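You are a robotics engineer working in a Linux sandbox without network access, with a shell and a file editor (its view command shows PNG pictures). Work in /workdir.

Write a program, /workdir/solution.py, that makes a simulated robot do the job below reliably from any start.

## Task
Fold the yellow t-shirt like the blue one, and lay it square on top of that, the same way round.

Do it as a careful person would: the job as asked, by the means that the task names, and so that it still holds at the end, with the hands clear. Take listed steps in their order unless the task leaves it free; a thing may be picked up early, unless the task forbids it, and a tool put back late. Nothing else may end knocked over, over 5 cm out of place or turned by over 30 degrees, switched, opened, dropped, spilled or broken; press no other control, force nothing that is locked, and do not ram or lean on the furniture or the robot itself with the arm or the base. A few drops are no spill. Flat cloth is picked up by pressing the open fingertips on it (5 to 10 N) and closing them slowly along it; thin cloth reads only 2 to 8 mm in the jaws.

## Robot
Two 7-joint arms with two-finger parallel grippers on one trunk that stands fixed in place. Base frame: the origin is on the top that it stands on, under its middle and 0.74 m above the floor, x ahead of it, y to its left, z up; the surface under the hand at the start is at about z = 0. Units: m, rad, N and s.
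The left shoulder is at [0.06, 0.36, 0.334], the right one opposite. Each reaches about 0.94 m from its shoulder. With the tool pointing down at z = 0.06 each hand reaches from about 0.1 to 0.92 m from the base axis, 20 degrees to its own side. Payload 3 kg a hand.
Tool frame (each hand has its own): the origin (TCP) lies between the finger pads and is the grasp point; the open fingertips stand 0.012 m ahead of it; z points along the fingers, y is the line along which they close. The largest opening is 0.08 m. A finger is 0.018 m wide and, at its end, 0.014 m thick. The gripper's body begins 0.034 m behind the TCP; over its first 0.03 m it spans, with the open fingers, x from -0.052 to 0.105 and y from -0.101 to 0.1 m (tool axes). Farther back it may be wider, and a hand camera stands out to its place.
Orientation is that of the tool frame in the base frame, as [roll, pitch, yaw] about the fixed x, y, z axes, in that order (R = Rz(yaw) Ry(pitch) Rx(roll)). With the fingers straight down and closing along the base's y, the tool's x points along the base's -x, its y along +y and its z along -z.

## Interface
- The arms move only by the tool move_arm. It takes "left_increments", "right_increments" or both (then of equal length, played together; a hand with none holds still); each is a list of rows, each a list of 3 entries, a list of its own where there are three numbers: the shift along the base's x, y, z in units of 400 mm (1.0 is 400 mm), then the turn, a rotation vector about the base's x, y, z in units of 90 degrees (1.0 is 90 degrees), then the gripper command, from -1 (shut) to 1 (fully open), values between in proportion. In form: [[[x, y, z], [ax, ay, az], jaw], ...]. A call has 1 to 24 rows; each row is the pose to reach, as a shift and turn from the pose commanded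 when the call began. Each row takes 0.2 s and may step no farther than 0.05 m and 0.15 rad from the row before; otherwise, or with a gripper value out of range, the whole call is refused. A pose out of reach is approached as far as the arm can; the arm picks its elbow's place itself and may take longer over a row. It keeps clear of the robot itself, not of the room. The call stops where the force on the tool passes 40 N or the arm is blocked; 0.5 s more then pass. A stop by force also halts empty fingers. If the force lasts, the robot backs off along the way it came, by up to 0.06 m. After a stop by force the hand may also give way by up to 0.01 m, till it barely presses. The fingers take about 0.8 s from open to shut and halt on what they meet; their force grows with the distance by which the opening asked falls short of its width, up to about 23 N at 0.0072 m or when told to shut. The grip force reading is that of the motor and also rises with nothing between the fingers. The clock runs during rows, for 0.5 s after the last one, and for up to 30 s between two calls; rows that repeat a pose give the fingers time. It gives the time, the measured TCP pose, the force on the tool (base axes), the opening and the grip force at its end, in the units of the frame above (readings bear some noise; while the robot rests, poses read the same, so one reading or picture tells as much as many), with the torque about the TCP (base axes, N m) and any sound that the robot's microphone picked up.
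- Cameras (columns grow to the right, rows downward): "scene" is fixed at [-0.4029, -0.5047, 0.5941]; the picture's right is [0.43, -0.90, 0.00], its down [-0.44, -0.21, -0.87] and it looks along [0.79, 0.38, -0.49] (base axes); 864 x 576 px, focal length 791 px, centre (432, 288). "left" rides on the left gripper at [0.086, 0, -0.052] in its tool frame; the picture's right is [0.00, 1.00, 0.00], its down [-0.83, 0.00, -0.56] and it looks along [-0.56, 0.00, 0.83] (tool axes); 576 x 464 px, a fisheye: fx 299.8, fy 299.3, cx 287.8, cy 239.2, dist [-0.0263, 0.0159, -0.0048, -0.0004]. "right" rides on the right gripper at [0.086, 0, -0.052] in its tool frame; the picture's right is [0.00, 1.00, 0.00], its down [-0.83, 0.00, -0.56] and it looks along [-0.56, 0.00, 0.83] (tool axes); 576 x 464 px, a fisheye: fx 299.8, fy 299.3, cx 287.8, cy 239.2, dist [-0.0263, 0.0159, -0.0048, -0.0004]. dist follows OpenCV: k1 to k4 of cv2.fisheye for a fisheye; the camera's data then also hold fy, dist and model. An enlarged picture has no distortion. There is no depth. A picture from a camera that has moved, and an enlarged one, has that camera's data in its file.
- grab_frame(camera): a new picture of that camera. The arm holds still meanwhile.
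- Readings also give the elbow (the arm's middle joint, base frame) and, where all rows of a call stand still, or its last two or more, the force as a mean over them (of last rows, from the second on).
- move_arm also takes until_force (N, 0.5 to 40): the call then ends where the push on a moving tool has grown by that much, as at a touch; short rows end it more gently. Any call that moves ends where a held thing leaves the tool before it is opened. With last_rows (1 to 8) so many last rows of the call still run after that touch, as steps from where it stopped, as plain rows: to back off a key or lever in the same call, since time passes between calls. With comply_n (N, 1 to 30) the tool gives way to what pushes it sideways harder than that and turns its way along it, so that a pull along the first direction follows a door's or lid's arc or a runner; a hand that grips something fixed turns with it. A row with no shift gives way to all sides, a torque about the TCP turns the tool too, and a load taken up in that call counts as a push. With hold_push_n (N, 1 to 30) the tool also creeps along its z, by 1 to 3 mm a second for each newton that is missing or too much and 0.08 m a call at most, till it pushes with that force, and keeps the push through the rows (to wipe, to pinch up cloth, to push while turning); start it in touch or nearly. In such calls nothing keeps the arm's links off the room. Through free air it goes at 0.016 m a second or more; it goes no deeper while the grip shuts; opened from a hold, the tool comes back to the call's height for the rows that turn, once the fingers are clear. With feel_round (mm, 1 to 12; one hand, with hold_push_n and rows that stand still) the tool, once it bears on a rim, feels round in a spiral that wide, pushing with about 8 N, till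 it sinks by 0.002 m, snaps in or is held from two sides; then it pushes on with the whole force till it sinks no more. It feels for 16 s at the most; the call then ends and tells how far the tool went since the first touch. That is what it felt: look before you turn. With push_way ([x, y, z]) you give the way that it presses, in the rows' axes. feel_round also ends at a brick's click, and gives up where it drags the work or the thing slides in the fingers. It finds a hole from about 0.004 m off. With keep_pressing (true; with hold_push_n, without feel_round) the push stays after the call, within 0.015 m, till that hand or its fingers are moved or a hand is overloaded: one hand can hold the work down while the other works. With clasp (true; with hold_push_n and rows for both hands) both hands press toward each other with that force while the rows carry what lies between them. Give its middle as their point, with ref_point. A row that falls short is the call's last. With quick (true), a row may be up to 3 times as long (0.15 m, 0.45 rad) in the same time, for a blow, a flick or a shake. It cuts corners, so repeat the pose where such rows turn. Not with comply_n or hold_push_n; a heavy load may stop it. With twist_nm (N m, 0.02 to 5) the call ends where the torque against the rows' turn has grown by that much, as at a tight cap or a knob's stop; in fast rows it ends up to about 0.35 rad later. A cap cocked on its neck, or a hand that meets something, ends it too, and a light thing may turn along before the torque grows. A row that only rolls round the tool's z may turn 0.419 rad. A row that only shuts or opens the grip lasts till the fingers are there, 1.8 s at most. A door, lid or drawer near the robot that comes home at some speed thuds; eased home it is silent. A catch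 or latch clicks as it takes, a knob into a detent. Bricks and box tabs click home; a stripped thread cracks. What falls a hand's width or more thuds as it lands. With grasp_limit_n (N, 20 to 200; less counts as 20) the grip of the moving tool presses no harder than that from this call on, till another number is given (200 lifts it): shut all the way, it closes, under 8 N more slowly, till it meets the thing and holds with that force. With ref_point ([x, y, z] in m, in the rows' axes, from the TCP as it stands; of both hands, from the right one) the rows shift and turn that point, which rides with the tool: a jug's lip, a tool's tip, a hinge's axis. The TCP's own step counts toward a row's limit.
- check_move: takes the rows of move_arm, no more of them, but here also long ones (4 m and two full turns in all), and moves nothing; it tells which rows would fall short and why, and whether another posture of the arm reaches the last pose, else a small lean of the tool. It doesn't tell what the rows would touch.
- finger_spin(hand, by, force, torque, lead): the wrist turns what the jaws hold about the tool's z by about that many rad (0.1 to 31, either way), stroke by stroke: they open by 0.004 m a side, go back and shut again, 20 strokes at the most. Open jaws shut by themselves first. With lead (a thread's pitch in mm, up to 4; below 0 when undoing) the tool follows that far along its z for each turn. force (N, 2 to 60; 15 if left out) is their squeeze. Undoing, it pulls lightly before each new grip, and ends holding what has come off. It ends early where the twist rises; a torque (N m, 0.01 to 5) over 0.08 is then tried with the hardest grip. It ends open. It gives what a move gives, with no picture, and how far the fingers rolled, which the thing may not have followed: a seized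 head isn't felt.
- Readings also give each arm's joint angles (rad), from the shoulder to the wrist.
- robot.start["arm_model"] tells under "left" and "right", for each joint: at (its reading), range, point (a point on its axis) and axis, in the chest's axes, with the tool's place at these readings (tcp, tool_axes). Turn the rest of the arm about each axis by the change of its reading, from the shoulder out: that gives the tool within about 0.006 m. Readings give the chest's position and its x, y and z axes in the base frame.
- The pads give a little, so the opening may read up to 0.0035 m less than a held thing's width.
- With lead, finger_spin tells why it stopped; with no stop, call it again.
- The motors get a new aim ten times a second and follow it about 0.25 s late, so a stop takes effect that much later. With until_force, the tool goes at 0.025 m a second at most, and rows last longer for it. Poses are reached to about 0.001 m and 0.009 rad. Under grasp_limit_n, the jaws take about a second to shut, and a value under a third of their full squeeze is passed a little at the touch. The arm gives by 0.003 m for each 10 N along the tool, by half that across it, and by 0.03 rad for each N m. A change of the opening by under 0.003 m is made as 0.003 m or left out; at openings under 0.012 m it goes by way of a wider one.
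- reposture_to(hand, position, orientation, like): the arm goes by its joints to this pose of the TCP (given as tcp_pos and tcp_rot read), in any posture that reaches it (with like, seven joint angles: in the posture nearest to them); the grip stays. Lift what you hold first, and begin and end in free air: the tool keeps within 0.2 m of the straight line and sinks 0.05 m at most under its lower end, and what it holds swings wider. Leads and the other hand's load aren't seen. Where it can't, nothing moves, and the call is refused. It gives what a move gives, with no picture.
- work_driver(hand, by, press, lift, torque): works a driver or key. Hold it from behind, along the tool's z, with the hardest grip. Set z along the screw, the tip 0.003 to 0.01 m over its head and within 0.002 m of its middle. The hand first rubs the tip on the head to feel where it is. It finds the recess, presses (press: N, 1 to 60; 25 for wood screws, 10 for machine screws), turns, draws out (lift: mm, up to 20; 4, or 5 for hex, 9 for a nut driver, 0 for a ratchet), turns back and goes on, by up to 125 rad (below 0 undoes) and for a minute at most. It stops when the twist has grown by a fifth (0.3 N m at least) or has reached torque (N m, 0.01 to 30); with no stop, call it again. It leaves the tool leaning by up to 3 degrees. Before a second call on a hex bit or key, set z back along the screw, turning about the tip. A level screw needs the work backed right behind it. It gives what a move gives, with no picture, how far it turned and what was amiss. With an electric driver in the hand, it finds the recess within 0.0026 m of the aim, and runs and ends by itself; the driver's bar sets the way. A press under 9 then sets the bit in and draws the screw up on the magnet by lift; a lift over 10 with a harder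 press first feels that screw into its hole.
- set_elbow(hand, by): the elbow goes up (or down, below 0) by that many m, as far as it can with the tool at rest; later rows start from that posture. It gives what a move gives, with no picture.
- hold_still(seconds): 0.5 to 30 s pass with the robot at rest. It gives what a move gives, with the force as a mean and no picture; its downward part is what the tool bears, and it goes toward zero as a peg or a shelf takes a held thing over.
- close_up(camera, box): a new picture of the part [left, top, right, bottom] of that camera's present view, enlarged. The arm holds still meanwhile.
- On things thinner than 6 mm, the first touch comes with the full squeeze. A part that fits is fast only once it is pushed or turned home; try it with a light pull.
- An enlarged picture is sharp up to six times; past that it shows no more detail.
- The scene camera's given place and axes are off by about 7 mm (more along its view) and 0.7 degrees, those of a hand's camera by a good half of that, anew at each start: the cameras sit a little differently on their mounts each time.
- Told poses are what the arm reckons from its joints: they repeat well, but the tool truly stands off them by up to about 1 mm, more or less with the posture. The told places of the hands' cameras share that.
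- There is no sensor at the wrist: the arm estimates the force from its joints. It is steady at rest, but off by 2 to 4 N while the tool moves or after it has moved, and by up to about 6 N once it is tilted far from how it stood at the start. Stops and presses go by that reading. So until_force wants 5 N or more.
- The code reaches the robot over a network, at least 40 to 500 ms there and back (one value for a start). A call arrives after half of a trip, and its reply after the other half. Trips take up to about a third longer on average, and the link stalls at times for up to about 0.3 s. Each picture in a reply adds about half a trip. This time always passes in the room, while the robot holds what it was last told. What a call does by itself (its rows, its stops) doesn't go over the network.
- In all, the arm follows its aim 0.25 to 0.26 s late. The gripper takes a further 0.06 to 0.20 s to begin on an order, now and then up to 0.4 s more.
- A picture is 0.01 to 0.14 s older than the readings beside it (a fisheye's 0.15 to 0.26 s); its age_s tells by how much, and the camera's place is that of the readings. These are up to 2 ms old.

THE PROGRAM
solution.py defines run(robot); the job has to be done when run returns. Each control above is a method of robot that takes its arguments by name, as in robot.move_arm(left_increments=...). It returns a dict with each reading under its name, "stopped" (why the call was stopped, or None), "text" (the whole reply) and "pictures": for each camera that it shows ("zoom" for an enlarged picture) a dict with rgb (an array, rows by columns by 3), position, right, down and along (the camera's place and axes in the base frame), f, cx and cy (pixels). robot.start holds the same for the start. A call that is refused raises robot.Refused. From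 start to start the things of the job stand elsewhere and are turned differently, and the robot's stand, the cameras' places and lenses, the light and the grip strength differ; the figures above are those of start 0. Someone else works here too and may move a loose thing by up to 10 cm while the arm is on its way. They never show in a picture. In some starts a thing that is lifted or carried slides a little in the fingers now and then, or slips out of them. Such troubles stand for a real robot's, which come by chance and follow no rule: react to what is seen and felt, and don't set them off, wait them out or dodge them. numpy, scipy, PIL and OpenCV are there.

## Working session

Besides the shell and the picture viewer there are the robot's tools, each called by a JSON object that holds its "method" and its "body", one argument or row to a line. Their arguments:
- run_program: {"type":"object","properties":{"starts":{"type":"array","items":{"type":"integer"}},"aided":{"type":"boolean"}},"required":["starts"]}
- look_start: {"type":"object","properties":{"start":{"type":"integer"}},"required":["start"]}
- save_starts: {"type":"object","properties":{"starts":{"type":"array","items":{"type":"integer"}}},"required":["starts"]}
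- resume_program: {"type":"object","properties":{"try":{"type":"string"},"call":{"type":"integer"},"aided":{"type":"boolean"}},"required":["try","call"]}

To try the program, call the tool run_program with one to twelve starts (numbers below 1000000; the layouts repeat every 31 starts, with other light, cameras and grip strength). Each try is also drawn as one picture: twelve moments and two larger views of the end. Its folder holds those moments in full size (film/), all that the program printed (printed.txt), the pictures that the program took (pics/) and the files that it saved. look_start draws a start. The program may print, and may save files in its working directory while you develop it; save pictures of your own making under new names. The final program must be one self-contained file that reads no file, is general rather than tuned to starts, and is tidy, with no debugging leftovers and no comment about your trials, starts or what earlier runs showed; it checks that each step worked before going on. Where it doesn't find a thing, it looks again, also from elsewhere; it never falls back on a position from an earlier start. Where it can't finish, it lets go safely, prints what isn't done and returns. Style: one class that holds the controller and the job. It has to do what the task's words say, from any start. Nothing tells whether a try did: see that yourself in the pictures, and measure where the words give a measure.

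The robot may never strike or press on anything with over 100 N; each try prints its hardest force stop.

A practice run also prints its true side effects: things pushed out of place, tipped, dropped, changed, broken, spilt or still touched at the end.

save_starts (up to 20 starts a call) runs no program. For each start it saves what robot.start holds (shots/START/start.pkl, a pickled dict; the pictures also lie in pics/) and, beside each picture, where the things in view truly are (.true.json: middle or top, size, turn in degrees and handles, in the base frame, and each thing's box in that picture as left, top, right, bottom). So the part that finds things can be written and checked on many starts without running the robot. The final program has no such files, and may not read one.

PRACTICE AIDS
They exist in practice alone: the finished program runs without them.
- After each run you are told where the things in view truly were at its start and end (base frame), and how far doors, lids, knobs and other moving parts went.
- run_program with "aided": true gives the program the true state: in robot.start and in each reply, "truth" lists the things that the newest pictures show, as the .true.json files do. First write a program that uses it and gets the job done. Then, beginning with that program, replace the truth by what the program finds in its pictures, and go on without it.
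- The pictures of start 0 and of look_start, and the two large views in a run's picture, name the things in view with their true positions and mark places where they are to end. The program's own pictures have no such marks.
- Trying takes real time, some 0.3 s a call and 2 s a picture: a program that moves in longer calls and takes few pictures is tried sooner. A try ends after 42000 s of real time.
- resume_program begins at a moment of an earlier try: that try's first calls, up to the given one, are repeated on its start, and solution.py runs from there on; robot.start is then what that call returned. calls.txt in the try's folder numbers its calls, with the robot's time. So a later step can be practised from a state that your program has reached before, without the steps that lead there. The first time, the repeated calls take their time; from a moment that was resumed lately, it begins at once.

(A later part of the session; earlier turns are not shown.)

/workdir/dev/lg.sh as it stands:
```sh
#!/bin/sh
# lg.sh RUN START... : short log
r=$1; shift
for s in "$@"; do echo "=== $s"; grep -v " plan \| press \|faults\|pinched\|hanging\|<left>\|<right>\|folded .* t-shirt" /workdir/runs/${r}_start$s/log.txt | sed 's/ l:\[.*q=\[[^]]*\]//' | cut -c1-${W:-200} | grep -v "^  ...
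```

{"method": "run_program", "body": {
  "starts": [3,5,9,24,13,12],
  "aided": true
}}

```text
start 3: the program ran to its end; ended at 261 s after 102 calls; force stops 1, the hardest at 62 N; side effects: none; picture: runs/023_start3/film.png
truly, at the start (base frame, m): yellow t-shirt middle [0.235, -0.148, 0.022], its own corners (two of the hem, then the upper outer ends) [[0.278, -0.113, 0.003], [0.232, -0.155, 0.002], [0.188, -0.097, 0.001], [0.306, -0.249, 0.002]], the middle of its top edge [0.199, -0.194, 0.002], 22% lying open; folded blue t-shirt middle [0.332, 0.112, 0.031], turned 86.0 degrees; folded white t-shirt middle [0.323, 0.113, 0.01], turned 83.0 degrees
truly, at the end (base frame, m): yellow t-shirt middle [0.399, -0.155, 0.017], its own corners (two of the hem, then the upper outer ends) [[0.331, -0.101, 0.006], [0.399, -0.158, 0.062], [0.413, -0.205, 0.022], [0.53, -0.257, 0.013]], the middle of its top edge [0.539, -0.1, -0.022], 30% lying open

start 5: the program ran to its end; ended at 318 s after 158 calls; force stops 2, the hardest at 40 N; side effects: none; picture: runs/023_start5/film.png
truly, at the start (base frame, m): yellow t-shirt middle [0.292, -0.061, 0.022], its own corners (two of the hem, then the upper outer ends) [[0.336, -0.028, 0.003], [0.289, -0.068, 0.002], [0.246, -0.008, 0.001], [0.36, -0.164, 0.002]], the middle of its top edge [0.255, -0.106, 0.002], 22% lying open; folded blue t-shirt middle [0.314, 0.233, 0.031], turned 82.0 degrees; folded white t-shirt middle [0.304, 0.237, 0.01], turned 79.0 degrees
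truly, at the end (base frame, m): yellow t-shirt middle [0.341, -0.339, 0.007], its own corners (two of the hem, then the upper outer ends) [[0.448, -0.158, 0.002], [0.534, -0.432, -0.05], [0.333, -0.576, 0.002], [0.187, -0.13, 0.005]], the middle of its top edge [0.347, -0.329, 0.006], 63% lying open
Not done: the yellow shirt is not folded and laid on the blue one (the shirt does not lie spread between its corners).

start 9: the program ran to its end; ended at 339 s after 162 calls; force stops 0; side effects: none; picture: runs/023_start9/film.png
truly, at the start (base frame, m): yellow t-shirt middle [0.228, -0.099, 0.022], its own corners (two of the hem, then the upper outer ends) [[0.277, -0.073, 0.003], [0.224, -0.105, 0.002], [0.192, -0.038, 0.001], [0.277, -0.212, 0.002]], the middle of its top edge [0.184, -0.136, 0.002], 22% lying open; folded blue t-shirt middle [0.356, 0.288, 0.031], turned 97.0 degrees; folded white t-shirt middle [0.344, 0.278, 0.01], turned 95.0 degrees
truly, at the end (base frame, m): yellow t-shirt middle [0.331, -0.318, 0.007], its own corners (two of the hem, then the upper outer ends) [[0.432, -0.106, 0.002], [0.527, -0.393, -0.034], [0.318, -0.567, 0.005], [0.215, -0.134, 0.003]], the middle of its top edge [0.362, -0.319, 0.006], 64% lying open
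Not done: the yellow shirt is not folded and laid on the blue one (the shirt does not lie spread between its corners).

start 24: the program ran to its end; ended at 590 s after 252 calls; force stops 2, the hardest at 109 N; side effects: none; picture: runs/023_start24/film.png
truly, at the start (base frame, m): yellow t-shirt middle [0.208, -0.097, 0.022], its own corners (two of the hem, then the upper outer ends) [[0.245, -0.056, 0.003], [0.207, -0.104, 0.002], [0.153, -0.054, 0.001], [0.295, -0.185, 0.002]], the middle of its top edge [0.181, -0.148, 0.002], 21% lying open
truly, at the end (base frame, m): yellow t-shirt middle [0.298, 0.188, 0.051], its own corners (two of the hem, then the upper outer ends) [[0.242, 0.084, 0.049], [0.168, 0.22, 0.008], [0.277, 0.192, 0.05], [0.327, 0.146, 0.046]], the middle of its top edge [0.214, 0.14, 0.043], 32% lying open
Done: the yellow shirt lies folded on the blue one.

start 13: the program ran to its end; ended at 357 s after 142 calls; force stops 1, the hardest at 40 N; side effects: none; picture: runs/023_start13/film.png
truly, at the start (base frame, m): yellow t-shirt middle [0.222, 0.056, 0.022], its own corners (two of the hem, then the upper outer ends) [[0.185, 0.015, 0.003], [0.223, 0.063, 0.002], [0.277, 0.013, 0.001], [0.135, 0.143, 0.001]], the middle of its top edge [0.249, 0.107, 0.002], 22% lying open; wooden peg middle [0.516, 0.54, 0.012], turned -87.0 degrees; wooden peg middle [0.54, 0.54, 0.012], turned 88.0 degrees; peg tin middle [0.54, 0.54, 0.018], turned -90.0 degrees; wooden peg middle [0.563, 0.54, 0.012], turned -92.0 degrees; folded blue t-shirt middle [0.301, -0.221, 0.031], turned -98.0 degrees; folded white t-shirt middle [0.311, -0.224, 0.01], turned -101.0 degrees
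truly, at the end (base frame, m): yellow t-shirt middle [0.362, 0.02, 0.028], its own corners (two of the hem, then the upper outer ends) [[0.395, 0.069, 0.024], [0.33, 0.026, 0.071], [0.411, -0.06, 0.004], [0.393, 0.098, 0.003]], the middle of its top edge [0.434, 0.052, 0.002], 20% lying open

start 12: the program ran to its end; ended at 263 s after 95 calls; force stops 1, the hardest at 51 N; side effects: none; picture: runs/023_start12/film.png
truly, at the start (base frame, m): yellow t-shirt middle [0.18, -0.157, 0.022], its own corners (two of the hem, then the upper outer ends) [[0.124, -0.16, 0.003], [0.186, -0.153, 0.002], [0.188, -0.227, 0.001], [0.181, -0.034, 0.002]], the middle of its top edge [0.235, -0.141, 0.002], 22% lying open; folded blue t-shirt middle [0.317, -0.504, 0.031], turned -59.0 degrees; folded white t-shirt middle [0.323, -0.499, 0.01], turned -62.0 degrees
truly, at the end (base frame, m): yellow t-shirt middle [0.368, -0.027, 0.036], its own corners (two of the hem, then the upper outer ends) [[0.381, -0.095, 0.002], [0.431, 0.056, 0.012], [0.374, -0.006, 0.005], [0.427, -0.013, 0.064]], the middle of its top edge [0.349, 0.013, 0.052], 15% lying open
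```

```bash
cd /workdir; dev/lg.sh 023 3 5 9 24 13 12
```

```text
=== 3
   3.4     5 survey table=[ 0.512 -0.826  0.572] walls=[-0.213  1.    -0.846  0.592] pile=[0.336 0.117 3.071 0.203 0.171] shirt=[ 0.239 -0.147]
  26.7   136 state length=0.38
  53.3   470 state length=0.5
  80.0   704 STOP stopped in row 7 (left hand): the force on the tool changed by as much as was asked; the commanded pose now lies on the row's line, as far a
  80.0   704 state span=0.517
  94.8   787 survey table=[ 0.512 -0.826  0.57 ] walls=[-0.213  1.    -0.846  0.59 ] pile=[0.336 0.115 3.065 0.204 0.171] shirt=[ 0.354 -0.353]
  94.8   790 slanting shape=[ 0.438  0.167  0.092 -0.213 -0.152  1.131 -0.063  0.282] error=0.004
 111.9   810 STOP stopped in row 5 (right hand): the force on the tool passed its limit at 62 N (the readings are from after the stop); the commanded pose is 
 119.3   867 state length=0.49
 145.6  1093 STOP stopped in row 7 (left hand): the force on the tool changed by as much as was asked; the commanded pose now lies on the row's line, as far a
 145.6  1093 state span=0.524
 168.4  1198 survey table=[ 0.512 -0.826  0.57 ] walls=[-0.213  1.    -0.846  0.59 ] pile=[0.337 0.115 3.063 0.204 0.171] shirt=[ 0.359 -0.312]
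 170.9  1202 slanting shape=[ 0.431  0.167  0.091 -0.233 -0.393  1.127  0.072  0.284] error=0.008
 204.3  1378 STOP stopped in row 5 (left hand): the force on the tool changed by as much as was asked; the commanded pose now lies on the row's line, as far a
 204.3  1378 state span=0.419
 216.6  1453 lie shape=[0.083 0.151 0.158 0.132 0.418 0.436 0.105 0.63 ] error=0.004 front=0.684
 245.3  1597 STOP stopped in row 5 (left hand): the held thing left the tool; the commanded pose is now the measured one
 245.3  1597 state span=0.439
 245.3  1597 state TROUBLE fold_side the cloth did not come taut
 257.0  1673 lie shape=[ 0.073 -0.038  0.129  0.034  0.321  0.298 -0.361  1.087] error=0.051 front=0.411
 257.0  1673 state TROUBLE fold_side the shirt does not come to lie flat
 257.0  1673 enough
=== 5
   2.8     4 survey table=[ 0.51  -0.728  0.678] walls=[-0.215  1.    -0.748  0.698] pile=[0.307 0.24  2.991 0.203 0.169] shirt=[ 0.297 -0.063]
  24.3   131 state length=0.352
  44.4   375 state length=0.5
  62.4   579 STOP stopped in row 4 (left hand): the force on the tool changed by as much as was asked; the commanded pose now lies on the row's line, as far a
  62.4   579 state span=0.452
  66.5   619 state length=0.5
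  83.8   785 STOP stopped in row 1 (left hand): the force on the tool changed by as much as was asked; the commanded pose now lies on the row's line, as far a
  83.8   785 state span=0.409
  87.6   820 state length=0.5
 108.9   984 STOP stopped in row 6 (left hand): the force on the tool changed by as much as was asked; the commanded pose now lies on the row's line, as far a
 108.9   984 state span=0.511
 122.8  1064 survey table=[ 0.512 -0.726  0.676] walls=[-0.213  1.    -0.746  0.696] pile=[0.31  0.238 3.006 0.203 0.169] shirt=[ 0.361 -0.316]
 124.8  1068 slanting shape=[ 0.401  0.149  0.094 -0.249 -0.137  1.004 -0.068  0.305] error=0.011
 124.8  1068 state TROUBLE open_out the shirt does not lie spread between its corners
 124.8  1071 survey table=[ 0.514 -0.726  0.674] walls=[-0.211  1.    -0.746  0.694] pile=[0.312 0.237 2.999 0.203 0.169] shirt=[ 0.361 -0.317]
 140.5  1094 STOP stopped in row 3 (left hand): the force on the tool passed its limit at 40 N (the readings are from after the stop); the commanded pose is n
 147.0  1152 state length=0.5
 165.8  1345 state length=0.5
 187.7  1532 STOP stopped in row 5 (left hand): the force on the tool changed by as much as was asked; the commanded pose now lies on the row's line, as far a
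 187.7  1532 state span=0.487
 200.2  1613 survey table=[ 0.514 -0.726  0.676] walls=[-0.211  1.    -0.746  0.696] pile=[0.311 0.239 2.998 0.203 0.169] shirt=[ 0.37  -0.319]
 200.2  1616 slanting shape=[ 0.398  0.133  0.102 -0.244 -0.353  1.126 -0.097  0.305] error=0.011
 212.2  1638 STOP stopped in row 3 (right hand): the force on the tool passed its limit at 40 N (the readings are from after the stop); the commanded pose is 
 215.9  1675 STOP stopped in row 5 (right hand): the arm was blocked (upper arm on something outside); the commanded pose is now the measured one
 215.9  1675 state TROUBLE open_out stopped in row 5 (right hand): the arm was blocked (upper arm on something outside); the commanded pose is now the measured one
 224.8  1725 survey table=[ 0.51  -0.728  0.676] walls=[-0.215  1.    -0.748  0.696] pile=[0.312 0.237 2.998 0.203 0.169] shirt=[ 0.396 -0.159]
 227.8  1729 slanting shape=[ 0.371  0.078  0.107 -0.105 -0.105  0.976  0.234  0.305] error=0.022
 227.8  1729 state TROUBLE open_out the shirt does not lie spread between its corners
 231.4  1733 survey table=[ 0.512 -0.728  0.676] walls=[-0.213  1.    -0.748  0.696] pile=[0.313 0.238 2.999 0.203 0.169] shirt=[ 0.396 -0.158]
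 257.9  1930 state length=0.358
 280.9  2210 state length=0.5
 303.2  2352 STOP stopped in row 6 (left hand): the force on the tool changed by as much as was asked; the commanded pose now lies on the row's line, as far a
 303.2  2352 state span=0.504
 316.1  2425 survey table=[ 0.514 -0.726  0.676] walls=[-0.211  1.    -0.746  0.696] pile=[0.312 0.239 3.007 0.203 0.168] shirt=[ 0.363 -0.337]
 316.1  2428 slanting shape=[ 0.41   0.159  0.117 -0.237 -0.139  0.91  -0.042  0.306] error=0.013
 316.1  2428 state TROUBLE open_out the shirt does not lie spread between its corners
=== 9
   2.8     4 survey table=[ 0.506 -0.73   0.672] walls=[-0.219  1.    -0.75   0.692] pile=[ 0.357  0.291 -3.004  0.204  0.17 ] shirt=[ 0.228 -0.107]
  22.9   145 state length=0.334
  42.1   410 state length=0.42
  59.7   632 state length=0.408
  81.5   835 state length=0.5
 109.0  1107 STOP stopped in row 7 (right hand): the force on the tool changed by as much as was asked; the commanded pose now lies on the row's line, as far 
 109.0  1107 state span=0.514
 122.3  1203 survey table=[ 0.506 -0.728  0.67 ] walls=[-0.219  1.    -0.748  0.69 ] pile=[ 0.358  0.29  -3.005  0.204  0.17 ] shirt=[ 0.315 -0.347]
 122.3  1206 slanting shape=[ 0.428  0.207  0.019 -0.073  0.166  1.049  0.065  0.294] error=0.012
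 122.3  1206 state TROUBLE open_out the shirt does not lie spread between its corners
 122.3  1208 survey table=[ 0.508 -0.728  0.67 ] walls=[-0.217  1.    -0.748  0.69 ] pile=[ 0.359  0.29  -3.002  0.204  0.17 ] shirt=[ 0.315 -0.347]
 144.4  1289 state length=0.5
 162.9  1487 state length=0.5
 186.2  1656 STOP stopped in row 7 (right hand): the force on the tool changed by as much as was asked; the commanded pose now lies on the row's line, as far 
 186.2  1656 state span=0.524
 198.5  1730 survey table=[ 0.506 -0.728  0.67 ] walls=[-0.219  1.    -0.748  0.69 ] pile=[ 0.357  0.29  -3.008  0.204  0.17 ] shirt=[ 0.332 -0.35 ]
 198.5  1733 slanting shape=[ 0.427  0.207  0.038 -0.094  0.19   1.16  -0.017  0.278] error=0.011
 198.5  1733 state TROUBLE open_out the shirt does not lie spread between its corners
 198.5  1736 survey table=[ 0.508 -0.728  0.67 ] walls=[-0.217  1.    -0.748  0.69 ] pile=[ 0.358  0.29  -2.998  0.204  0.169] shirt=[ 0.333 -0.35 ]
 227.3  1927 state length=0.488
 246.5  2090 state length=0.5
 266.3  2228 STOP stopped in row 3 (right hand): the force on the tool changed by as much as was asked; the commanded pose now lies on the row's line, as far 
 266.3  2228 state span=0.442
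 270.5  2262 state length=0.486
 294.7  2446 STOP stopped in row 3 (left hand): the force on the tool changed by as much as was asked; the commanded pose now lies on the row's line, as far a
 294.7  2446 state span=0.438
 298.6  2469 state length=0.5
 319.8  2595 STOP stopped in row 5 (left hand): the force on the tool changed by as much as was asked; the commanded pose now lies on the row's line, as far a
 319.8  2595 state span=0.478
 333.6  2674 survey table=[ 0.508 -0.728  0.67 ] walls=[-0.217  1.    -0.748  0.69 ] pile=[ 0.358  0.291 -3.008  0.204  0.169] shirt=[ 0.35  -0.311]
 335.9  2678 slanting shape=[ 0.387  0.149  0.115 -0.248 -0.137  1.05  -0.161  0.317] error=0.013
 335.9  2678 state TROUBLE open_out the shirt does not lie spread between its corners
=== 24
   2.9     4 survey table=[ 0.516 -0.732  0.674] walls=[-0.209  1.    -0.752  0.694] pile=[ 0.304  0.183 -2.595  0.205  0.172] shirt=[ 0.216 -0.1  ]
  25.2   136 state length=0.394
  52.0   474 state length=0.5
  77.6   686 STOP stopped in row 6 (left hand): the force on the tool changed by as much as was asked; the commanded pose now lies on the row's line, as far a
  77.6   686 state span=0.5
  90.6   758 survey table=[ 0.518 -0.73   0.672] walls=[-0.207  1.    -0.75   0.692] pile=[ 0.306  0.181 -2.586  0.204  0.172] shirt=[ 0.369 -0.328]
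  90.6   761 slanting shape=[ 0.43   0.14   0.086 -0.208 -0.263  1.062  0.047  0.277] error=0.009
 105.5   805 STOP stopped in row 5 (right hand): the force on the tool passed its limit at 109 N (the readings are from after the stop); the commanded pose is
 109.3   832 STOP stopped in row 4 (right hand): the arm was blocked (upper arm on something outside); the commanded pose is now the measured one
 109.3   832 state TROUBLE open_out stopped in row 4 (right hand): the arm was blocked (upper arm on something outside); the commanded pose is now the measured one
 118.3   879 survey table=[ 0.516 -0.73   0.672] walls=[-0.209  1.    -0.75   0.692] pile=[ 0.305  0.181 -2.594  0.204  0.172] shirt=[ 0.374 -0.224]
 121.1   883 slanting shape=[ 0.395  0.121  0.126 -0.129 -0.495  0.928 -0.221  0.261] error=0.016
 121.1   883 state TROUBLE open_out the shirt does not lie spread between its corners
 124.5   886 survey table=[ 0.518 -0.732  0.672] walls=[-0.207  1.    -0.752  0.692] pile=[ 0.305  0.182 -2.589  0.204  0.172] shirt=[ 0.374 -0.224]
 148.8  1048 state length=0.438
 173.7  1258 state length=0.5
 198.8  1480 STOP stopped in row 5 (left hand): the force on the tool changed by as much as was asked; the commanded pose now lies on the row's line, as far a
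 198.8  1480 state span=0.485
 213.1  1590 survey table=[ 0.516 -0.73   0.674] walls=[-0.209  1.    -0.75   0.694] pile=[ 0.304  0.183 -2.589  0.204  0.172] shirt=[ 0.325 -0.277]
 216.0  1594 slanting shape=[ 0.437  0.136 -0.015 -0.039 -0.056  1.195 -0.042  0.259] error=0.016
 216.0  1594 state TROUBLE open_out the shirt does not lie spread between its corners
 220.4  1599 survey table=[ 0.516 -0.73   0.672] walls=[-0.209  1.    -0.75   0.692] pile=[ 0.305  0.182 -2.589  0.204  0.172] shirt=[ 0.325 -0.277]
 245.5  1719 state length=0.5
 271.2  2006 state length=0.5
 295.1  2160 STOP stopped in row 7 (left hand): the force on the tool changed by as much as was asked; the commanded pose now lies on the row's line, as far a
 295.1  2160 state span=0.524
 309.2  2232 survey table=[ 0.518 -0.73   0.672] walls=[-0.207  1.    -0.75   0.692] pile=[ 0.304  0.182 -2.592  0.204  0.172] shirt=[ 0.377 -0.311]
 311.8  2236 slanting shape=[ 0.432  0.137  0.07  -0.21   0.022  1.095 -0.048  0.281] error=0.008
 329.1  2261 STOP stopped in row 1 (right hand): the force on the tool passed its limit at 60 N (the readings are from after the stop); the commanded pose is 
 337.2  2312 state length=0.45
 356.8  2453 STOP stopped in row 2 (left hand): the force on the tool changed by as much as was asked; the commanded pose now lies on the row's line, as far a
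 356.8  2453 state span=0.42
 360.6  2485 state length=0.5
 383.6  2629 STOP stopped in row 4 (left hand): the force on the tool changed by as much as was asked; the commanded pose now lies on the row's line, as far a
 383.6  2629 state span=0.46
 387.5  2657 state length=0.5
 410.2  2796 STOP stopped in row 7 (left hand): the force on the tool changed by as much as was asked; the commanded pose now lies on the row's line, as far a
 410.2  2796 state span=0.517
 422.8  2866 survey table=[ 0.516 -0.73   0.672] walls=[-0.209  1.    -0.75   0.692] pile=[ 0.304  0.182 -2.59   0.204  0.172] shirt=[ 0.356 -0.291]
 425.4  2870 slanting shape=[ 0.425  0.16   0.074 -0.216 -0.234  0.959 -0.057  0.282] error=0.006
 452.6  2977 STOP stopped in row 4 (left hand): the force on the tool changed by as much as was asked; the commanded pose now lies on the row's line, as far a
 452.6  2977 state span=0.407
 467.9  3043 lie shape=[0.11  0.151 0.155 0.131 0.422 0.436 0.193 0.352] error=0.004 front=0.811
 490.7  3118 STOP stopped in row 4 (left hand): the force on the tool changed by as much as was asked; the commanded pose now lies on the row's line, as far a
 490.7  3118 state span=0.403
 504.2  3181 lie shape=[0.099 0.103 0.155 0.158 0.424 0.439 0.059 0.589] error=0.003 front=0.225
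 533.2  3261 strip box=[ 0.331 -0.31   1.63   0.42   0.192] over=0.013
 533.2  3261 half length=0.422 top=0.037 ends=[0.011 0.012] span=0.166
 551.6  3302 folding off=[0. 0.] pile=[ 0.304  0.183 -2.581  0.206  0.171] end=[-0.933  0.494 -0.466 -0.996  0.708  0.159]
 558.8  3363 <scene> cross -0.005 [[0.403, 0.03, 0.082], [0.334, 0.092, 0.09], [0.412, 0.061, 0.418], [0.419, -0.022, 0.366]] neck [0.416, 0.092, 0.491] open 0.08 top 0.508 
 558.8  3363 state film
 562.0  3389 <scene> cross -0.007 [[0.237, 0.088, 0.071], [0.15, 0.191, 0.079], [0.238, 0.134, 0.39], [0.25, 0.032, 0.358]] neck [0.249, 0.149, 0.48] open 0.09 top 0.496 
 562.0  3389 state film
 568.3  3424 <scene> cross -0.038 [[0.246, 0.082, 0.054], [0.17, 0.221, 0.008], [0.405, 0.244, 0.145], [0.417, 0.138, 0.118]] neck [0.424, 0.26, 0.237] open 0.37 top 0.253 
 568.3  3424 state film
 586.6  3501 packet box=[ 0.298  0.182 -2.573  0.198  0.225] front=0.527 offset=[-0.013 -0.004] over=0.014 fill=1.007
 586.6  3501 square shift=[0.006 0.001] turn=-0.007
=== 13
   2.6     4 survey table=[ 0.664 -0.718  0.676] walls=[-0.2    0.664 -0.738  0.696] pile=[ 0.301 -0.221 -0.131  0.203  0.169] shirt=[0.218 0.058]
  34.8   190 state length=0.404
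  58.9   482 state length=0.454
  84.2   735 STOP stopped in row 3 (right hand): the force on the tool changed by as much as was asked; the commanded pose now lies on the row's line, as far 
  84.2   735 state span=0.445
  88.5   766 state length=0.5
 115.4   982 STOP stopped in row 6 (right hand): the force on the tool changed by as much as was asked; the commanded pose now lies on the row's line, as far 
 115.4   982 state span=0.495
 129.5  1069 survey table=[ 0.664 -0.718  0.674] walls=[-0.2    0.664 -0.738  0.694] pile=[ 0.301 -0.221 -0.127  0.203  0.169] shirt=[0.385 0.31 ]
 131.9  1072 slanting shape=[ 0.42   0.197  0.064 -0.124  0.072  1.1   -0.236  0.301] error=0.014
 131.9  1072 state TROUBLE open_out the shirt does not lie spread between its corners
 135.1  1076 survey table=[ 0.664 -0.718  0.676] walls=[-0.2    0.664 -0.738  0.696] pile=[ 0.302 -0.221 -0.128  0.203  0.169] shirt=[0.386 0.312]
 159.0  1184 state length=0.5
 185.9  1477 state length=0.5
 209.2  1637 STOP stopped in row 7 (right hand): the force on the tool changed by as much as was asked; the commanded pose now lies on the row's line, as far 
 209.2  1637 state span=0.515
 223.7  1736 survey table=[ 0.664 -0.718  0.674] walls=[-0.2    0.664 -0.738  0.694] pile=[ 0.302 -0.221 -0.13   0.203  0.169] shirt=[0.395 0.306]
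 226.9  1741 slanting shape=[ 0.405  0.171  0.055 -0.18   0.085  1.023 -0.077  0.28 ] error=0.006
 240.8  1769 STOP stopped in row 2 (left hand): the force on the tool passed its limit at 40 N (the readings are from after the stop); the commanded pose is n
 247.5  1826 state length=0.5
 277.2  2080 STOP stopped in row 8 (right hand): the force on the tool changed by as much as was asked; the commanded pose now lies on the row's line, as far 
 277.2  2080 state span=0.536
 294.4  2167 survey table=[ 0.664 -0.718  0.676] walls=[-0.2    0.664 -0.738  0.696] pile=[ 0.302 -0.22  -0.131  0.202  0.169] shirt=[0.404 0.27 ]
 296.9  2171 slanting shape=[ 0.439  0.141  0.085 -0.223 -0.2    1.045  0.04   0.281] error=0.009
 331.7  2289 STOP stopped in row 5 (right hand): the held thing left the tool; the commanded pose is now the measured one
 331.7  2289 state span=0.43
 331.7  2289 state TROUBLE open_out the cloth did not come taut
 344.9  2358 survey table=[ 0.664 -0.718  0.676] walls=[-0.2    0.664 -0.738  0.696] pile=[ 0.302 -0.221 -0.13   0.203  0.169] shirt=[0.381 0.027]
 351.2  2364 slanting shape=[ 0.32   0.106  0.075 -0.002 -0.271  0.829  0.31   0.261] error=0.082
 351.2  2364 state TROUBLE open_out the shirt does not lie spread between its corners
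 351.2  2364 enough
=== 12
   3.2     4 survey table=[ 0.66  -0.924  0.484] walls=[-0.2    0.66  -0.944  0.504] pile=[ 0.316 -0.505  0.553  0.204  0.169] shirt=[ 0.178 -0.15 ]
  17.6    38 STOP stopped in row 6 (left hand): the force on the tool changed by as much as was asked; the commanded pose now lies on the row's line, as far a
  28.1   162 state length=0.338
  44.0   331 STOP stopped in row 4 (right hand): the held thing left the tool; the commanded pose is now the measured one
  56.3   492 state TROUBLE shake_out the shirt does not hang from the hand
  74.2   645 survey table=[ 0.662 -0.924  0.48 ] walls=[-0.2    0.662 -0.944  0.5  ] pile=[ 0.317 -0.505  0.556  0.205  0.169] shirt=[0.367 0.028]
 102.7   924 state length=0.21
 131.5  1254 state length=0.488
 160.9  1442 STOP stopped in row 8 (right hand): the force on the tool changed by as much as was asked; the commanded pose now lies on the row's line, as far 
 160.9  1442 state span=0.551
 175.6  1531 survey table=[ 0.66  -0.924  0.48 ] walls=[-0.2    0.66  -0.944  0.5  ] pile=[ 0.316 -0.505  0.554  0.205  0.169] shirt=[0.433 0.129]
 181.6  1537 slanting shape=[ 0.404  0.168  0.065 -0.222 -0.082  1.119 -0.094  0.285] error=0.006
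 211.3  1691 STOP stopped in row 5 (left hand): the force on the tool changed by as much as was asked; the commanded pose now lies on the row's line, as far a
 211.3  1691 state span=0.419
 218.6  1748 STOP stopped in row 1 (right hand): the force on the tool passed its limit at 51 N (the readings are from after the stop); the commanded pose is 
 225.5  1763 lie shape=[0.097 0.153 0.152 0.097 0.385 0.374 0.087 0.693] error=0.01 front=0.191
 251.0  1933 STOP stopped in row 3 (left hand): the force on the tool changed by as much as was asked; the commanded pose now lies on the row's line, as far a
 251.0  1933 state span=0.334
 251.0  1933 state TROUBLE fold_side the hands do not hold one side of the shirt
 256.9  1986 enough
```

View /workdir/runs/023_start24/film.png

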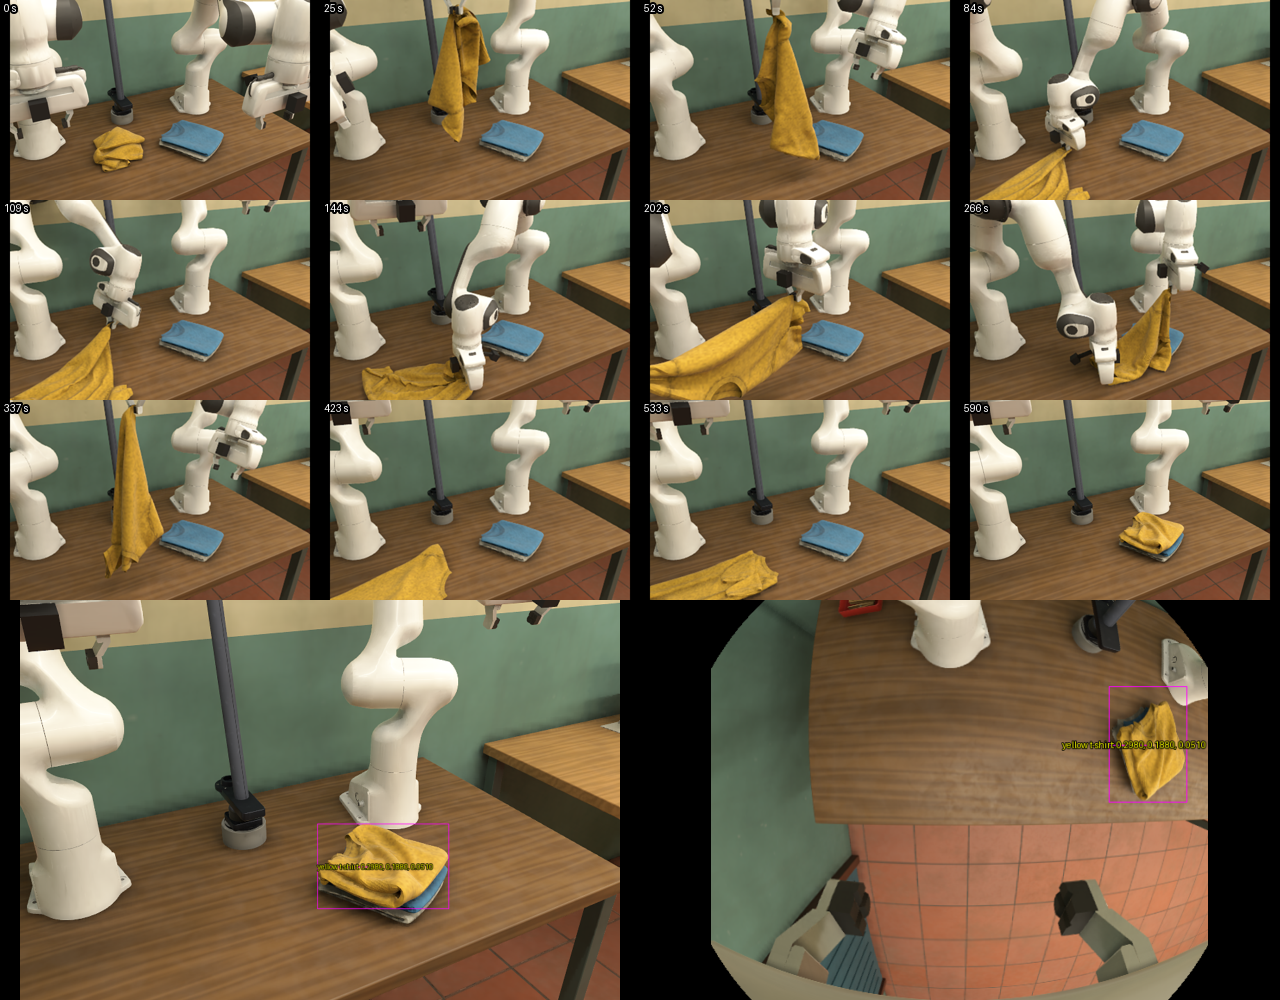

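```bash
cd /workdir; ls runs/023_start24/pics/*.png | tail -22; ls runs/023_start24/*.png; cat dev/m.py; cat dev/presses.py; python dev/presses.py 023
```

```text
runs/023_start24/pics/222_zoom.png
runs/023_start24/pics/236_right.png
runs/023_start24/pics/237_zoom.png
runs/023_start24/pics/250_right.png
runs/023_start24/pics/251_zoom.png
runs/023_start24/pics/260_left.png
runs/023_start24/pics/261_zoom.png
runs/023_start24/pics/264_right.png
runs/023_start24/pics/265_zoom.png
runs/023_start24/pics/272_left.png
runs/023_start24/pics/273_right.png
runs/023_start24/pics/274_scene.png
runs/023_start24/pics/277_left.png
runs/023_start24/pics/278_right.png
runs/023_start24/pics/279_scene.png
runs/023_start24/pics/281_left.png
runs/023_start24/pics/282_right.png
runs/023_start24/pics/283_scene.png
runs/023_start24/pics/289_left.png
runs/023_start24/pics/290_zoom.png
runs/023_start24/pics/292_left.png
runs/023_start24/pics/293_right.png
runs/023_start24/film.png
runs/023_start24/v01_tip.png
runs/023_start24/v02_tip.png
runs/023_start24/v03_slanting.png
runs/023_start24/v04_slanting.png
runs/023_start24/v05_tip.png
runs/023_start24/v06_tip.png
runs/023_start24/v07_slanting.png
runs/023_start24/v08_tip.png
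runs/023_start24/v09_tip.png
runs/023_start24/v10_slanting.png
runs/023_start24/v11_tip.png
runs/023_start24/v12_tip.png
runs/023_start24/v13_tip.png
runs/023_start24/v14_slanting.png
runs/023_start24/v15_lie.png
runs/023_start24/v16_grips.png
runs/023_start24/v17_lie.png
runs/023_start24/v18_fold.png
runs/023_start24/v19_strip.png
runs/023_start24/v20_half.png
runs/023_start24/v21_packet.png
import sys; sys.path.insert(0,'/workdir/dev')
from vis import *
# usage: m.py out cols width patterns...
out, cols, w = sys.argv[1], int(sys.argv[2]), int(sys.argv[3])
fs = [f for p in sys.argv[4:] for f in sorted(glob.glob(p)) if '/000_' not in f]
save(out, montage(fs, cols, w, [f.split('/')[1].split('_')[1][5:] + ' ' + os.path.basename(f)[:-4] for f in fs]))
import re,glob,sys
rows=[]
for f in sorted(glob.glob(f'/workdir/runs/{sys.argv[1]}_start*/log.txt')):
    seq=[];sp=[]
    for l in open(f):
        if ' press ' in l:
            m=re.search(r'z=\[(.*?)\] push=\[(.*?)\]',l)
            if m: seq.append((list(map(float,m[1].split())),list(map(float,m[2].split()))))
        elif 'passed its limit' in l:
            m=re.search(r'\((\w+) hand\).*at (\d+) N',l); sp.append((m[1][0],int(m[2])))
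        elif 'pinched' in l or (' state ' in l and seq):
            hs=re.findall(r'([lr]):\[(.*?)\] F\[(.*?)\] w=([\d.]+) q=\[(.*?)\]',l)
            low=[h for h in hs if float(h[1].split()[2])<0.07]
            for i,h in enumerate(low):
                if not seq or i>=len(seq[0][0]): continue
                q=list(map(float,h[4].split(',')))
                rows.append((q[5],q[3],h[0],f.split('/')[-2],[s[0][i] for s in seq],[s[1][i] for s in seq],float(h[3]),[n for a,n in sp if a==h[0]], float(h[2].split(',')[2])))
            seq=[];sp=[]
for r in sorted(rows): print(*r)
-0.1 2.9 r 023_start24 [13.1, 12.9, 12.8] [1.3, 3.2, 7.1] 0.0035 [60] 0.2
0.0 2.5 r 023_start12 [18.5, 18.9] [14.7, 10.2] 0.0062 [] 3.1
0.0 2.8 r 023_start3 [13.7, 12.8, 12.7] [0.6, 2.4, 5.7] 0.004 [] 10.0
0.1 2.7 r 023_start13 [16.6, 16.1] [1.9, 6.7] 0.007 [] 5.6
0.1 2.8 l 023_start13 [14.0, 13.6, 13.6] [1.7, 5.4, 5.2] 0.0035 [] 5.9
0.1 2.8 r 023_start12 [13.0, 12.7] [-0.2, 4.7] 0.0043 [] 4.1
0.1 2.8 r 023_start24 [13.2, 13.0] [0.2, 5.8] 0.0037 [] 7.4
0.2 2.4 l 023_start12 [14.6, 12.7, 12.2] [-1.8, -1.7, 4.2] 0.0062 [] 6.1
0.2 2.4 l 023_start13 [16.6] [9.3] 0.0066 [] 9.2
0.2 2.4 l 023_start5 [14.1, 13.9] [2.7, 5.1] 0.0043 [] 7.5
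0.2 2.4 l 023_start9 [15.0, 14.8] [3.1, 5.9] 0.0046 [] 6.6
0.2 2.5 l 023_start9 [14.9, 14.7] [3.7, 4.9] 0.0049 [] 5.5
0.2 2.5 l 023_start9 [18.3] [11.6] 0.0046 [] 15.6
0.2 2.5 r 023_start24 [14.6, 14.2] [1.5, 4.4] 0.0045 [] 5.3
0.2 2.5 r 023_start24 [14.9, 14.5] [1.9, 5.1] 0.003 [] 6.9
0.2 2.5 r 023_start24 [15.1, 14.8] [2.5, 5.8] 0.0045 [] 4.9
0.2 2.5 r 023_start24 [15.7] [5.8] 0.0053 [] 5.6
0.2 2.5 r 023_start5 [14.5] [5.6] 0.0062 [] 3.8
0.2 2.5 r 023_start9 [14.1, 13.7] [0.5, 4.4] 0.0046 [] 4.6
0.2 2.5 r 023_start9 [16.2] [5.0] 0.0059 [] 7.0
0.2 2.6 l 023_start13 [14.7] [5.4] 0.0047 [] 4.6
0.2 2.6 r 023_start12 [16.5] [7.5] 0.0059 [51] 7.4
0.2 2.6 r 023_start24 [14.4, 14.2] [3.5, 7.8] 0.0047 [] 5.8
0.2 2.6 r 023_start24 [15.5] [6.8] 0.0025 [] 4.5
0.2 2.6 r 023_start3 [14.9] [7.9] 0.0041 [] 4.0
0.2 2.6 r 023_start3 [15.5, 15.2] [4.2, 5.7] 0.0048 [] 6.3
0.2 2.6 r 023_start5 [16.2] [10.0] 0.0072 [] 9.6
0.3 2.2 l 023_start24 [17.0] [5.1] 0.004 [] 9.5
0.3 2.2 l 023_start24 [17.5] [7.1] 0.0047 [] 6.8
0.3 2.3 l 023_start24 [17.2] [8.5] 0.0063 [] 13.1
0.3 2.3 l 023_start9 [14.6, 14.3] [2.9, 5.8] 0.0046 [] 5.7
0.3 2.3 r 023_start12 [14.1, 14.0] [3.9, 5.1] 0.0035 [] 4.2
0.3 2.3 r 023_start13 [14.2] [4.6] 0.0043 [] 6.3
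0.3 2.3 r 023_start13 [14.7, 14.3, 14.0] [2.4, 3.3, 5.8] 0.0043 [] 7.3
0.3 2.3 r 023_start13 [14.9] [4.2] 0.0027 [] 5.2
0.3 2.4 l 023_start12 [14.8] [4.4] 0.0047 [] 3.1
0.3 2.4 l 023_start13 [14.3, 15.0, 14.8, 14.5] [12.6, 3.5, 3.9, 6.6] 0.0043 [] 5.6
0.3 2.4 l 023_start5 [14.6] [4.4] 0.0042 [] 4.9
0.3 2.4 r 023_start5 [15.3] [4.2] 0.0049 [] 5.8
0.3 2.5 r 023_start5 [14.5, 14.2] [3.7, 5.1] 0.005 [] 6.7
0.3 2.8 r 023_start24 [14.2, 14.1] [3.6, 9.8] 0.004 [109] 1.2
0.3 2.8 r 023_start3 [14.3, 14.2] [4.1, 5.4] 0.0034 [62] -0.4
0.4 2.0 l 023_start24 [16.6] [7.3] 0.0055 [] 6.1
0.4 2.1 l 023_start24 [15.6] [5.2] 0.0032 [] 7.3
0.4 2.1 l 023_start24 [16.8] [5.5] 0.0077 [] 7.9
0.4 2.1 l 023_start24 [22.1, 22.4, 22.9] [14.1, 13.0, 8.6] 0.004 [] 9.4
0.4 2.1 l 023_start3 [14.7] [5.4] 0.0043 [] 1.8
0.4 2.1 l 023_start5 [17.4] [4.5] 0.0074 [] 5.0
0.4 2.2 l 023_start12 [14.7, 14.7] [3.9, 4.3] 0.0043 [] 8.0
0.4 2.2 l 023_start12 [14.8, 14.8] [6.3, 5.6] 0.0035 [] 4.9
0.4 2.2 l 023_start24 [15.8, 15.3, 14.9] [0.6, 3.1, 5.7] 0.004 [] 10.7
0.4 2.2 l 023_start5 [14.3, 14.0] [1.6, 5.6] 0.0043 [] 7.2
0.4 2.2 l 023_start5 [16.9] [9.7] 0.007 [] 10.6
0.4 2.2 l 023_start9 [15.7] [8.4] 0.0043 [] 6.9
0.4 2.2 r 023_start9 [14.6, 14.6] [4.1, 4.8] 0.0046 [] 6.1
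0.4 2.3 l 023_start5 [14.7, 13.7, 12.5, 12.4, 12.4] [0.0, 0.3, 2.6, 4.2, 7.0] 0.0043 [40] 0.8
0.4 2.3 l 023_start9 [15.3, 12.6, 12.2, 12.2] [-1.3, -1.7, 0.7, 6.9] 0.0038 [] 8.6
0.4 2.3 r 023_start9 [17.3] [10.0] 0.0043 [] 7.7
0.4 2.4 r 023_start9 [15.4] [6.5] 0.0046 [] 7.1
0.4 2.9 r 023_start5 [14.3] [7.9] 0.0041 [40] -0.1
0.5 2.0 l 023_start24 [15.5] [5.7] 0.0032 [] 4.7
0.5 2.0 l 023_start3 [13.1, 12.5, 12.5] [-0.8, 1.3, 6.7] 0.0046 [] 6.6
0.5 2.0 l 023_start3 [15.1] [4.3] 0.0049 [] 1.4
0.5 2.0 l 023_start5 [17.4, 16.9] [4.0, 5.8] 0.0054 [] 6.3
0.5 2.0 l 023_start9 [18.8, 18.4] [3.9, 5.6] 0.0078 [] 8.1
0.5 2.1 l 023_start24 [17.7] [7.2] 0.0055 [] 5.3
0.5 2.1 r 023_start13 [14.8] [5.0] 0.0055 [] 3.7
0.5 2.7 l 023_start13 [13.5, 12.5, 12.5] [0.3, 2.6, 6.6] 0.0031 [40] 0.6
0.6 1.7 l 023_start24 [15.3, 15.2] [3.5, 4.8] 0.0025 [] 6.6
0.6 1.8 l 023_start3 [18.9] [7.5] 0.0072 [] 4.4
0.7 2.0 l 023_start12 [22.6] [5.4] 0.0043 [] 3.1
0.8 1.3 l 023_start24 [15.5, 15.4] [3.6, 4.8] 0.0035 [] 4.0
0.9 1.1 l 023_start3 [15.2, 15.1, 15.1] [3.9, 4.7, 4.6] 0.0047 [] 3.7
0.9 1.1 l 023_start9 [16.0, 16.0, 15.7] [3.9, 3.7, 5.3] 0.0043 [] 4.9
0.9 1.2 r 023_start13 [14.6, 14.5, 14.3] [2.8, 4.0, 6.1] 0.0039 [] 6.6
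1.0 2.2 r 023_start24 [17.2] [4.3] 0.0037 [] 8.7
```

```bash
cd /workdir; python dev/m.py tmp/a.png 3 576 'runs/023_start24/pics/27[2-9]*.png' 'runs/023_start24/pics/28[1-3]*.png' 'runs/023_start24/pics/265*.png' 'runs/023_start24/pics/290*.png' 'runs/023_start24/v21*.png'; grep -h -B4 -A2 "passed its limit" runs/023_start*/log.txt | cut -c1-400 | grep -v "<left>\|<right>\|plan"
```

```text
 211.3  1691 STOP stopped in row 5 (left hand): the force on the tool changed by as much as was asked; the commanded pose now lies on the row's line, as far a
 211.3  1691 state l:[ 0.58   0.188  0.409 -1.741  0.07   0.35 ] F[-2.8, -5.0, 1.1] w=0.0035 q=[0.7, -0.2, -0.3, 2.2, -0.3, 0.8, -1.2] r:[ 0.579 -0.231  0.408  2.088  0.095 -0.229] F[0.1, 4.9, -0.5] w=0.0043 q=[0.3, -0.2, -0.0, 2.2, -0.0, 0.9, -1.8] span=0.419
 212.5  1701 hanging l:[ 0.58   0.13   0.409 -1.817  0.094  0.314] F[-4.2, -3.6, -1.3] w=0.0035 q=[0.7, -0.1, -0.3, 2.1, -0.2, 0.9, -1.2] r:[ 0.58  -0.259  0.41   2.226  0.093 -0.18 ] F[0.7, 1.6, -0.1] w=0.0043 q=[0.3, -0.2, -0.1, 2.2, -0.0, 1.0, -2.0]
 218.6  1748 STOP stopped in row 1 (right hand): the force on the tool passed its limit at 51 N (the readings are from after the stop); the commanded pose is 
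--
 237.3  1759 press z=[13.5] push=[0.3]
 238.4  1762 press z=[12.5] push=[2.6]
 239.5  1763 press z=[12.5] push=[6.6]
 240.8  1769 STOP stopped in row 2 (left hand): the force on the tool passed its limit at 40 N (the readings are from after the stop); the commanded pose is n
 241.9  1777 pinched l:[ 0.241  0.078  0.013  0.983 -0.002  0.001] F[-1.4, 1.2, 0.6] w=0.0031 q=[-0.9, -0.6, 2.3, 2.7, 1.5, 0.5, 0.9] r:[ 0.379 -0.34   0.52  -0.004  0.345  0.006] F[-1.5, 1.0, 2.1] w=0.08 q=[0.6, -0.5, -0.4, 2.0, -0.1, 2.0, 0.3]
 241.9  1778   faults [(0, 'l.wall', 0.012), (0, 'l.mast', 0.016)] {'left': [[0.28, 0.06, 0.3, 1.01, -0.57, 0.29], [0.38, 0.03, 0.55, -0.0, -0.07, 0.03]], 'right': [[0.38, -0.34, 0.52, 0.03, -0.05, 0.06], [0.4, -0.27, 0.34, 1.62, -0.28, 0.03]]}
--
  90.6   761 slanting shape=[ 0.43   0.14   0.086 -0.208 -0.263  1.062  0.047  0.277] error=0.009
 101.7   779 press z=[14.2] push=[3.6]
 102.8   787 press z=[14.1] push=[9.8]
 105.5   805 STOP stopped in row 5 (right hand): the force on the tool passed its limit at 109 N (the readings are from after the stop); the commanded pose is
 106.4   810 pinched l:[ 0.38   0.34   0.52  -0.002  0.349  0.   ] F[0.3, -1.4, 1.2] w=0.0798 q=[0.2, -0.5, -0.1, 2.0, -0.0, 1.9, 0.1] r:[ 0.193 -0.122  0.014 -0.976 -0.253  0.001] F[2.2, 1.6, 1.2] w=0.004 q=[-0.7, -0.6, 2.3, 2.8, 1.2, 0.3, 1.4]
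 106.4   811   faults [(0, 'r.lag', 0.009), (0, 'r.wall', 0.017), (1, 'r.wall', 0.008)] {'right': [[0.25, -0.11, 0.3, -1.37, -0.38, -0.35], [0.38, -0.08, 0.55, -0.03, -0.0, 0.27]], 'left': [[0.38, 0.34, 0.52, -0.0, 0.0, 0.0], [0.4, 0.22, 0.34, -1.57, -0.3, 0.0]]}
--
 325.8  2252 press z=[13.1] push=[1.3]
 326.9  2255 press z=[12.9] push=[3.2]
 328.0  2257 press z=[12.8] push=[7.1]
 329.1  2261 STOP stopped in row 1 (right hand): the force on the tool passed its limit at 60 N (the readings are from after the stop); the commanded pose is 
 330.4  2269 pinched l:[0.38  0.34  0.52  0.    0.349 0.004] F[0.5, 1.3, 3.7] w=0.08 q=[0.2, -0.5, -0.1, 2.0, -0.0, 1.9, 0.1] r:[ 0.2   -0.095  0.013  2.343 -0.059  0.002] F[0.1, 1.2, 0.2] w=0.0035 q=[0.8, 0.3, 0.4, 2.9, 0.7, -0.1, -1.9]
--
  94.8   791   faults [(2, 'r.wrist', 0.009)] {'right': [[0.4, -0.16, 0.3, -0.77, 0.41, 0.01], [0.2, -0.11, 0.02, -0.92, 0.1, -0.0]]}
 108.7   798 press z=[14.3] push=[4.1]
 109.8   799 press z=[14.2] push=[5.4]
 111.9   810 STOP stopped in row 5 (right hand): the force on the tool passed its limit at 62 N (the readings are from after the stop); the commanded pose is 
 112.8   815 pinched l:[ 0.38   0.34   0.52  -0.006  0.354 -0.008] F[-0.2, -1.5, -1.6] w=0.0776 q=[0.3, -0.5, -0.2, 2.0, -0.0, 2.0, 0.1] r:[ 0.201 -0.108  0.014  2.037  0.235  0.002] F[0.3, -1.5, -0.4] w=0.0034 q=[0.6, 0.3, 0.3, 2.8, -1.1, 0.3, -0.0]
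--
 136.1  1082 press z=[13.7] push=[0.3]
 137.0  1085 press z=[12.5] push=[2.6]
 138.0  1085 press z=[12.4] push=[4.2]
 138.9  1086 press z=[12.4] push=[7.]
 140.5  1094 STOP stopped in row 3 (left hand): the force on the tool passed its limit at 40 N (the readings are from after the stop); the commanded pose is n
 142.2  1110 pinched l:[ 0.195 -0.133  0.013 -0.852  0.     0.001] F[-1.1, 1.7, 0.8] w=0.0043 q=[0.9, 0.6, 0.4, 2.3, -0.6, 0.4, 0.9] r:[ 0.392 -0.316  0.52   0.004  0.351  0.002] F[-0.5, -3.2, -1.5] w=0.0787 q=[-0.5, -0.5, 0.5, 2.0, 0.2, 2.0, -0.1]
--
 200.2  1613 survey table=[ 0.514 -0.726  0.676] walls=[-0.211  1.    -0.746  0.696] pile=[0.311 0.239 2.998 0.203 0.169] shirt=[ 0.37  -0.319]
 200.2  1616 slanting shape=[ 0.398  0.133  0.102 -0.244 -0.353  1.126 -0.097  0.305] error=0.011
 210.4  1628 press z=[14.3] push=[7.9]
 212.2  1638 STOP stopped in row 3 (right hand): the force on the tool passed its limit at 40 N (the readings are from after the stop); the commanded pose is 
 213.1  1648 pinched l:[ 0.38   0.34   0.52  -0.001  0.353  0.007] F[0.5, 0.8, 0.0] w=0.08 q=[0.2, -0.5, -0.1, 2.0, -0.0, 2.0, 0.1] r:[ 0.194 -0.137  0.015 -1.015 -0.339 -0.004] F[0.1, -1.9, -0.1] w=0.0041 q=[-0.6, -0.6, 2.2, 2.9, 1.1, 0.4, 1.6]
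 213.1  1648   faults [(0, 'r.wall', 0.007)] {'right': [[0.25, -0.1, 0.3, -1.4, -0.37, -0.45], [0.38, -0.03, 0.55, -0.01, -0.02, -0.03]], 'left': [[0.38, 0.34, 0.52, -0.0, 0.0, 0.0], [0.4, 0.27, 0.34, -1.57, -0.3, 0.0]]}
```

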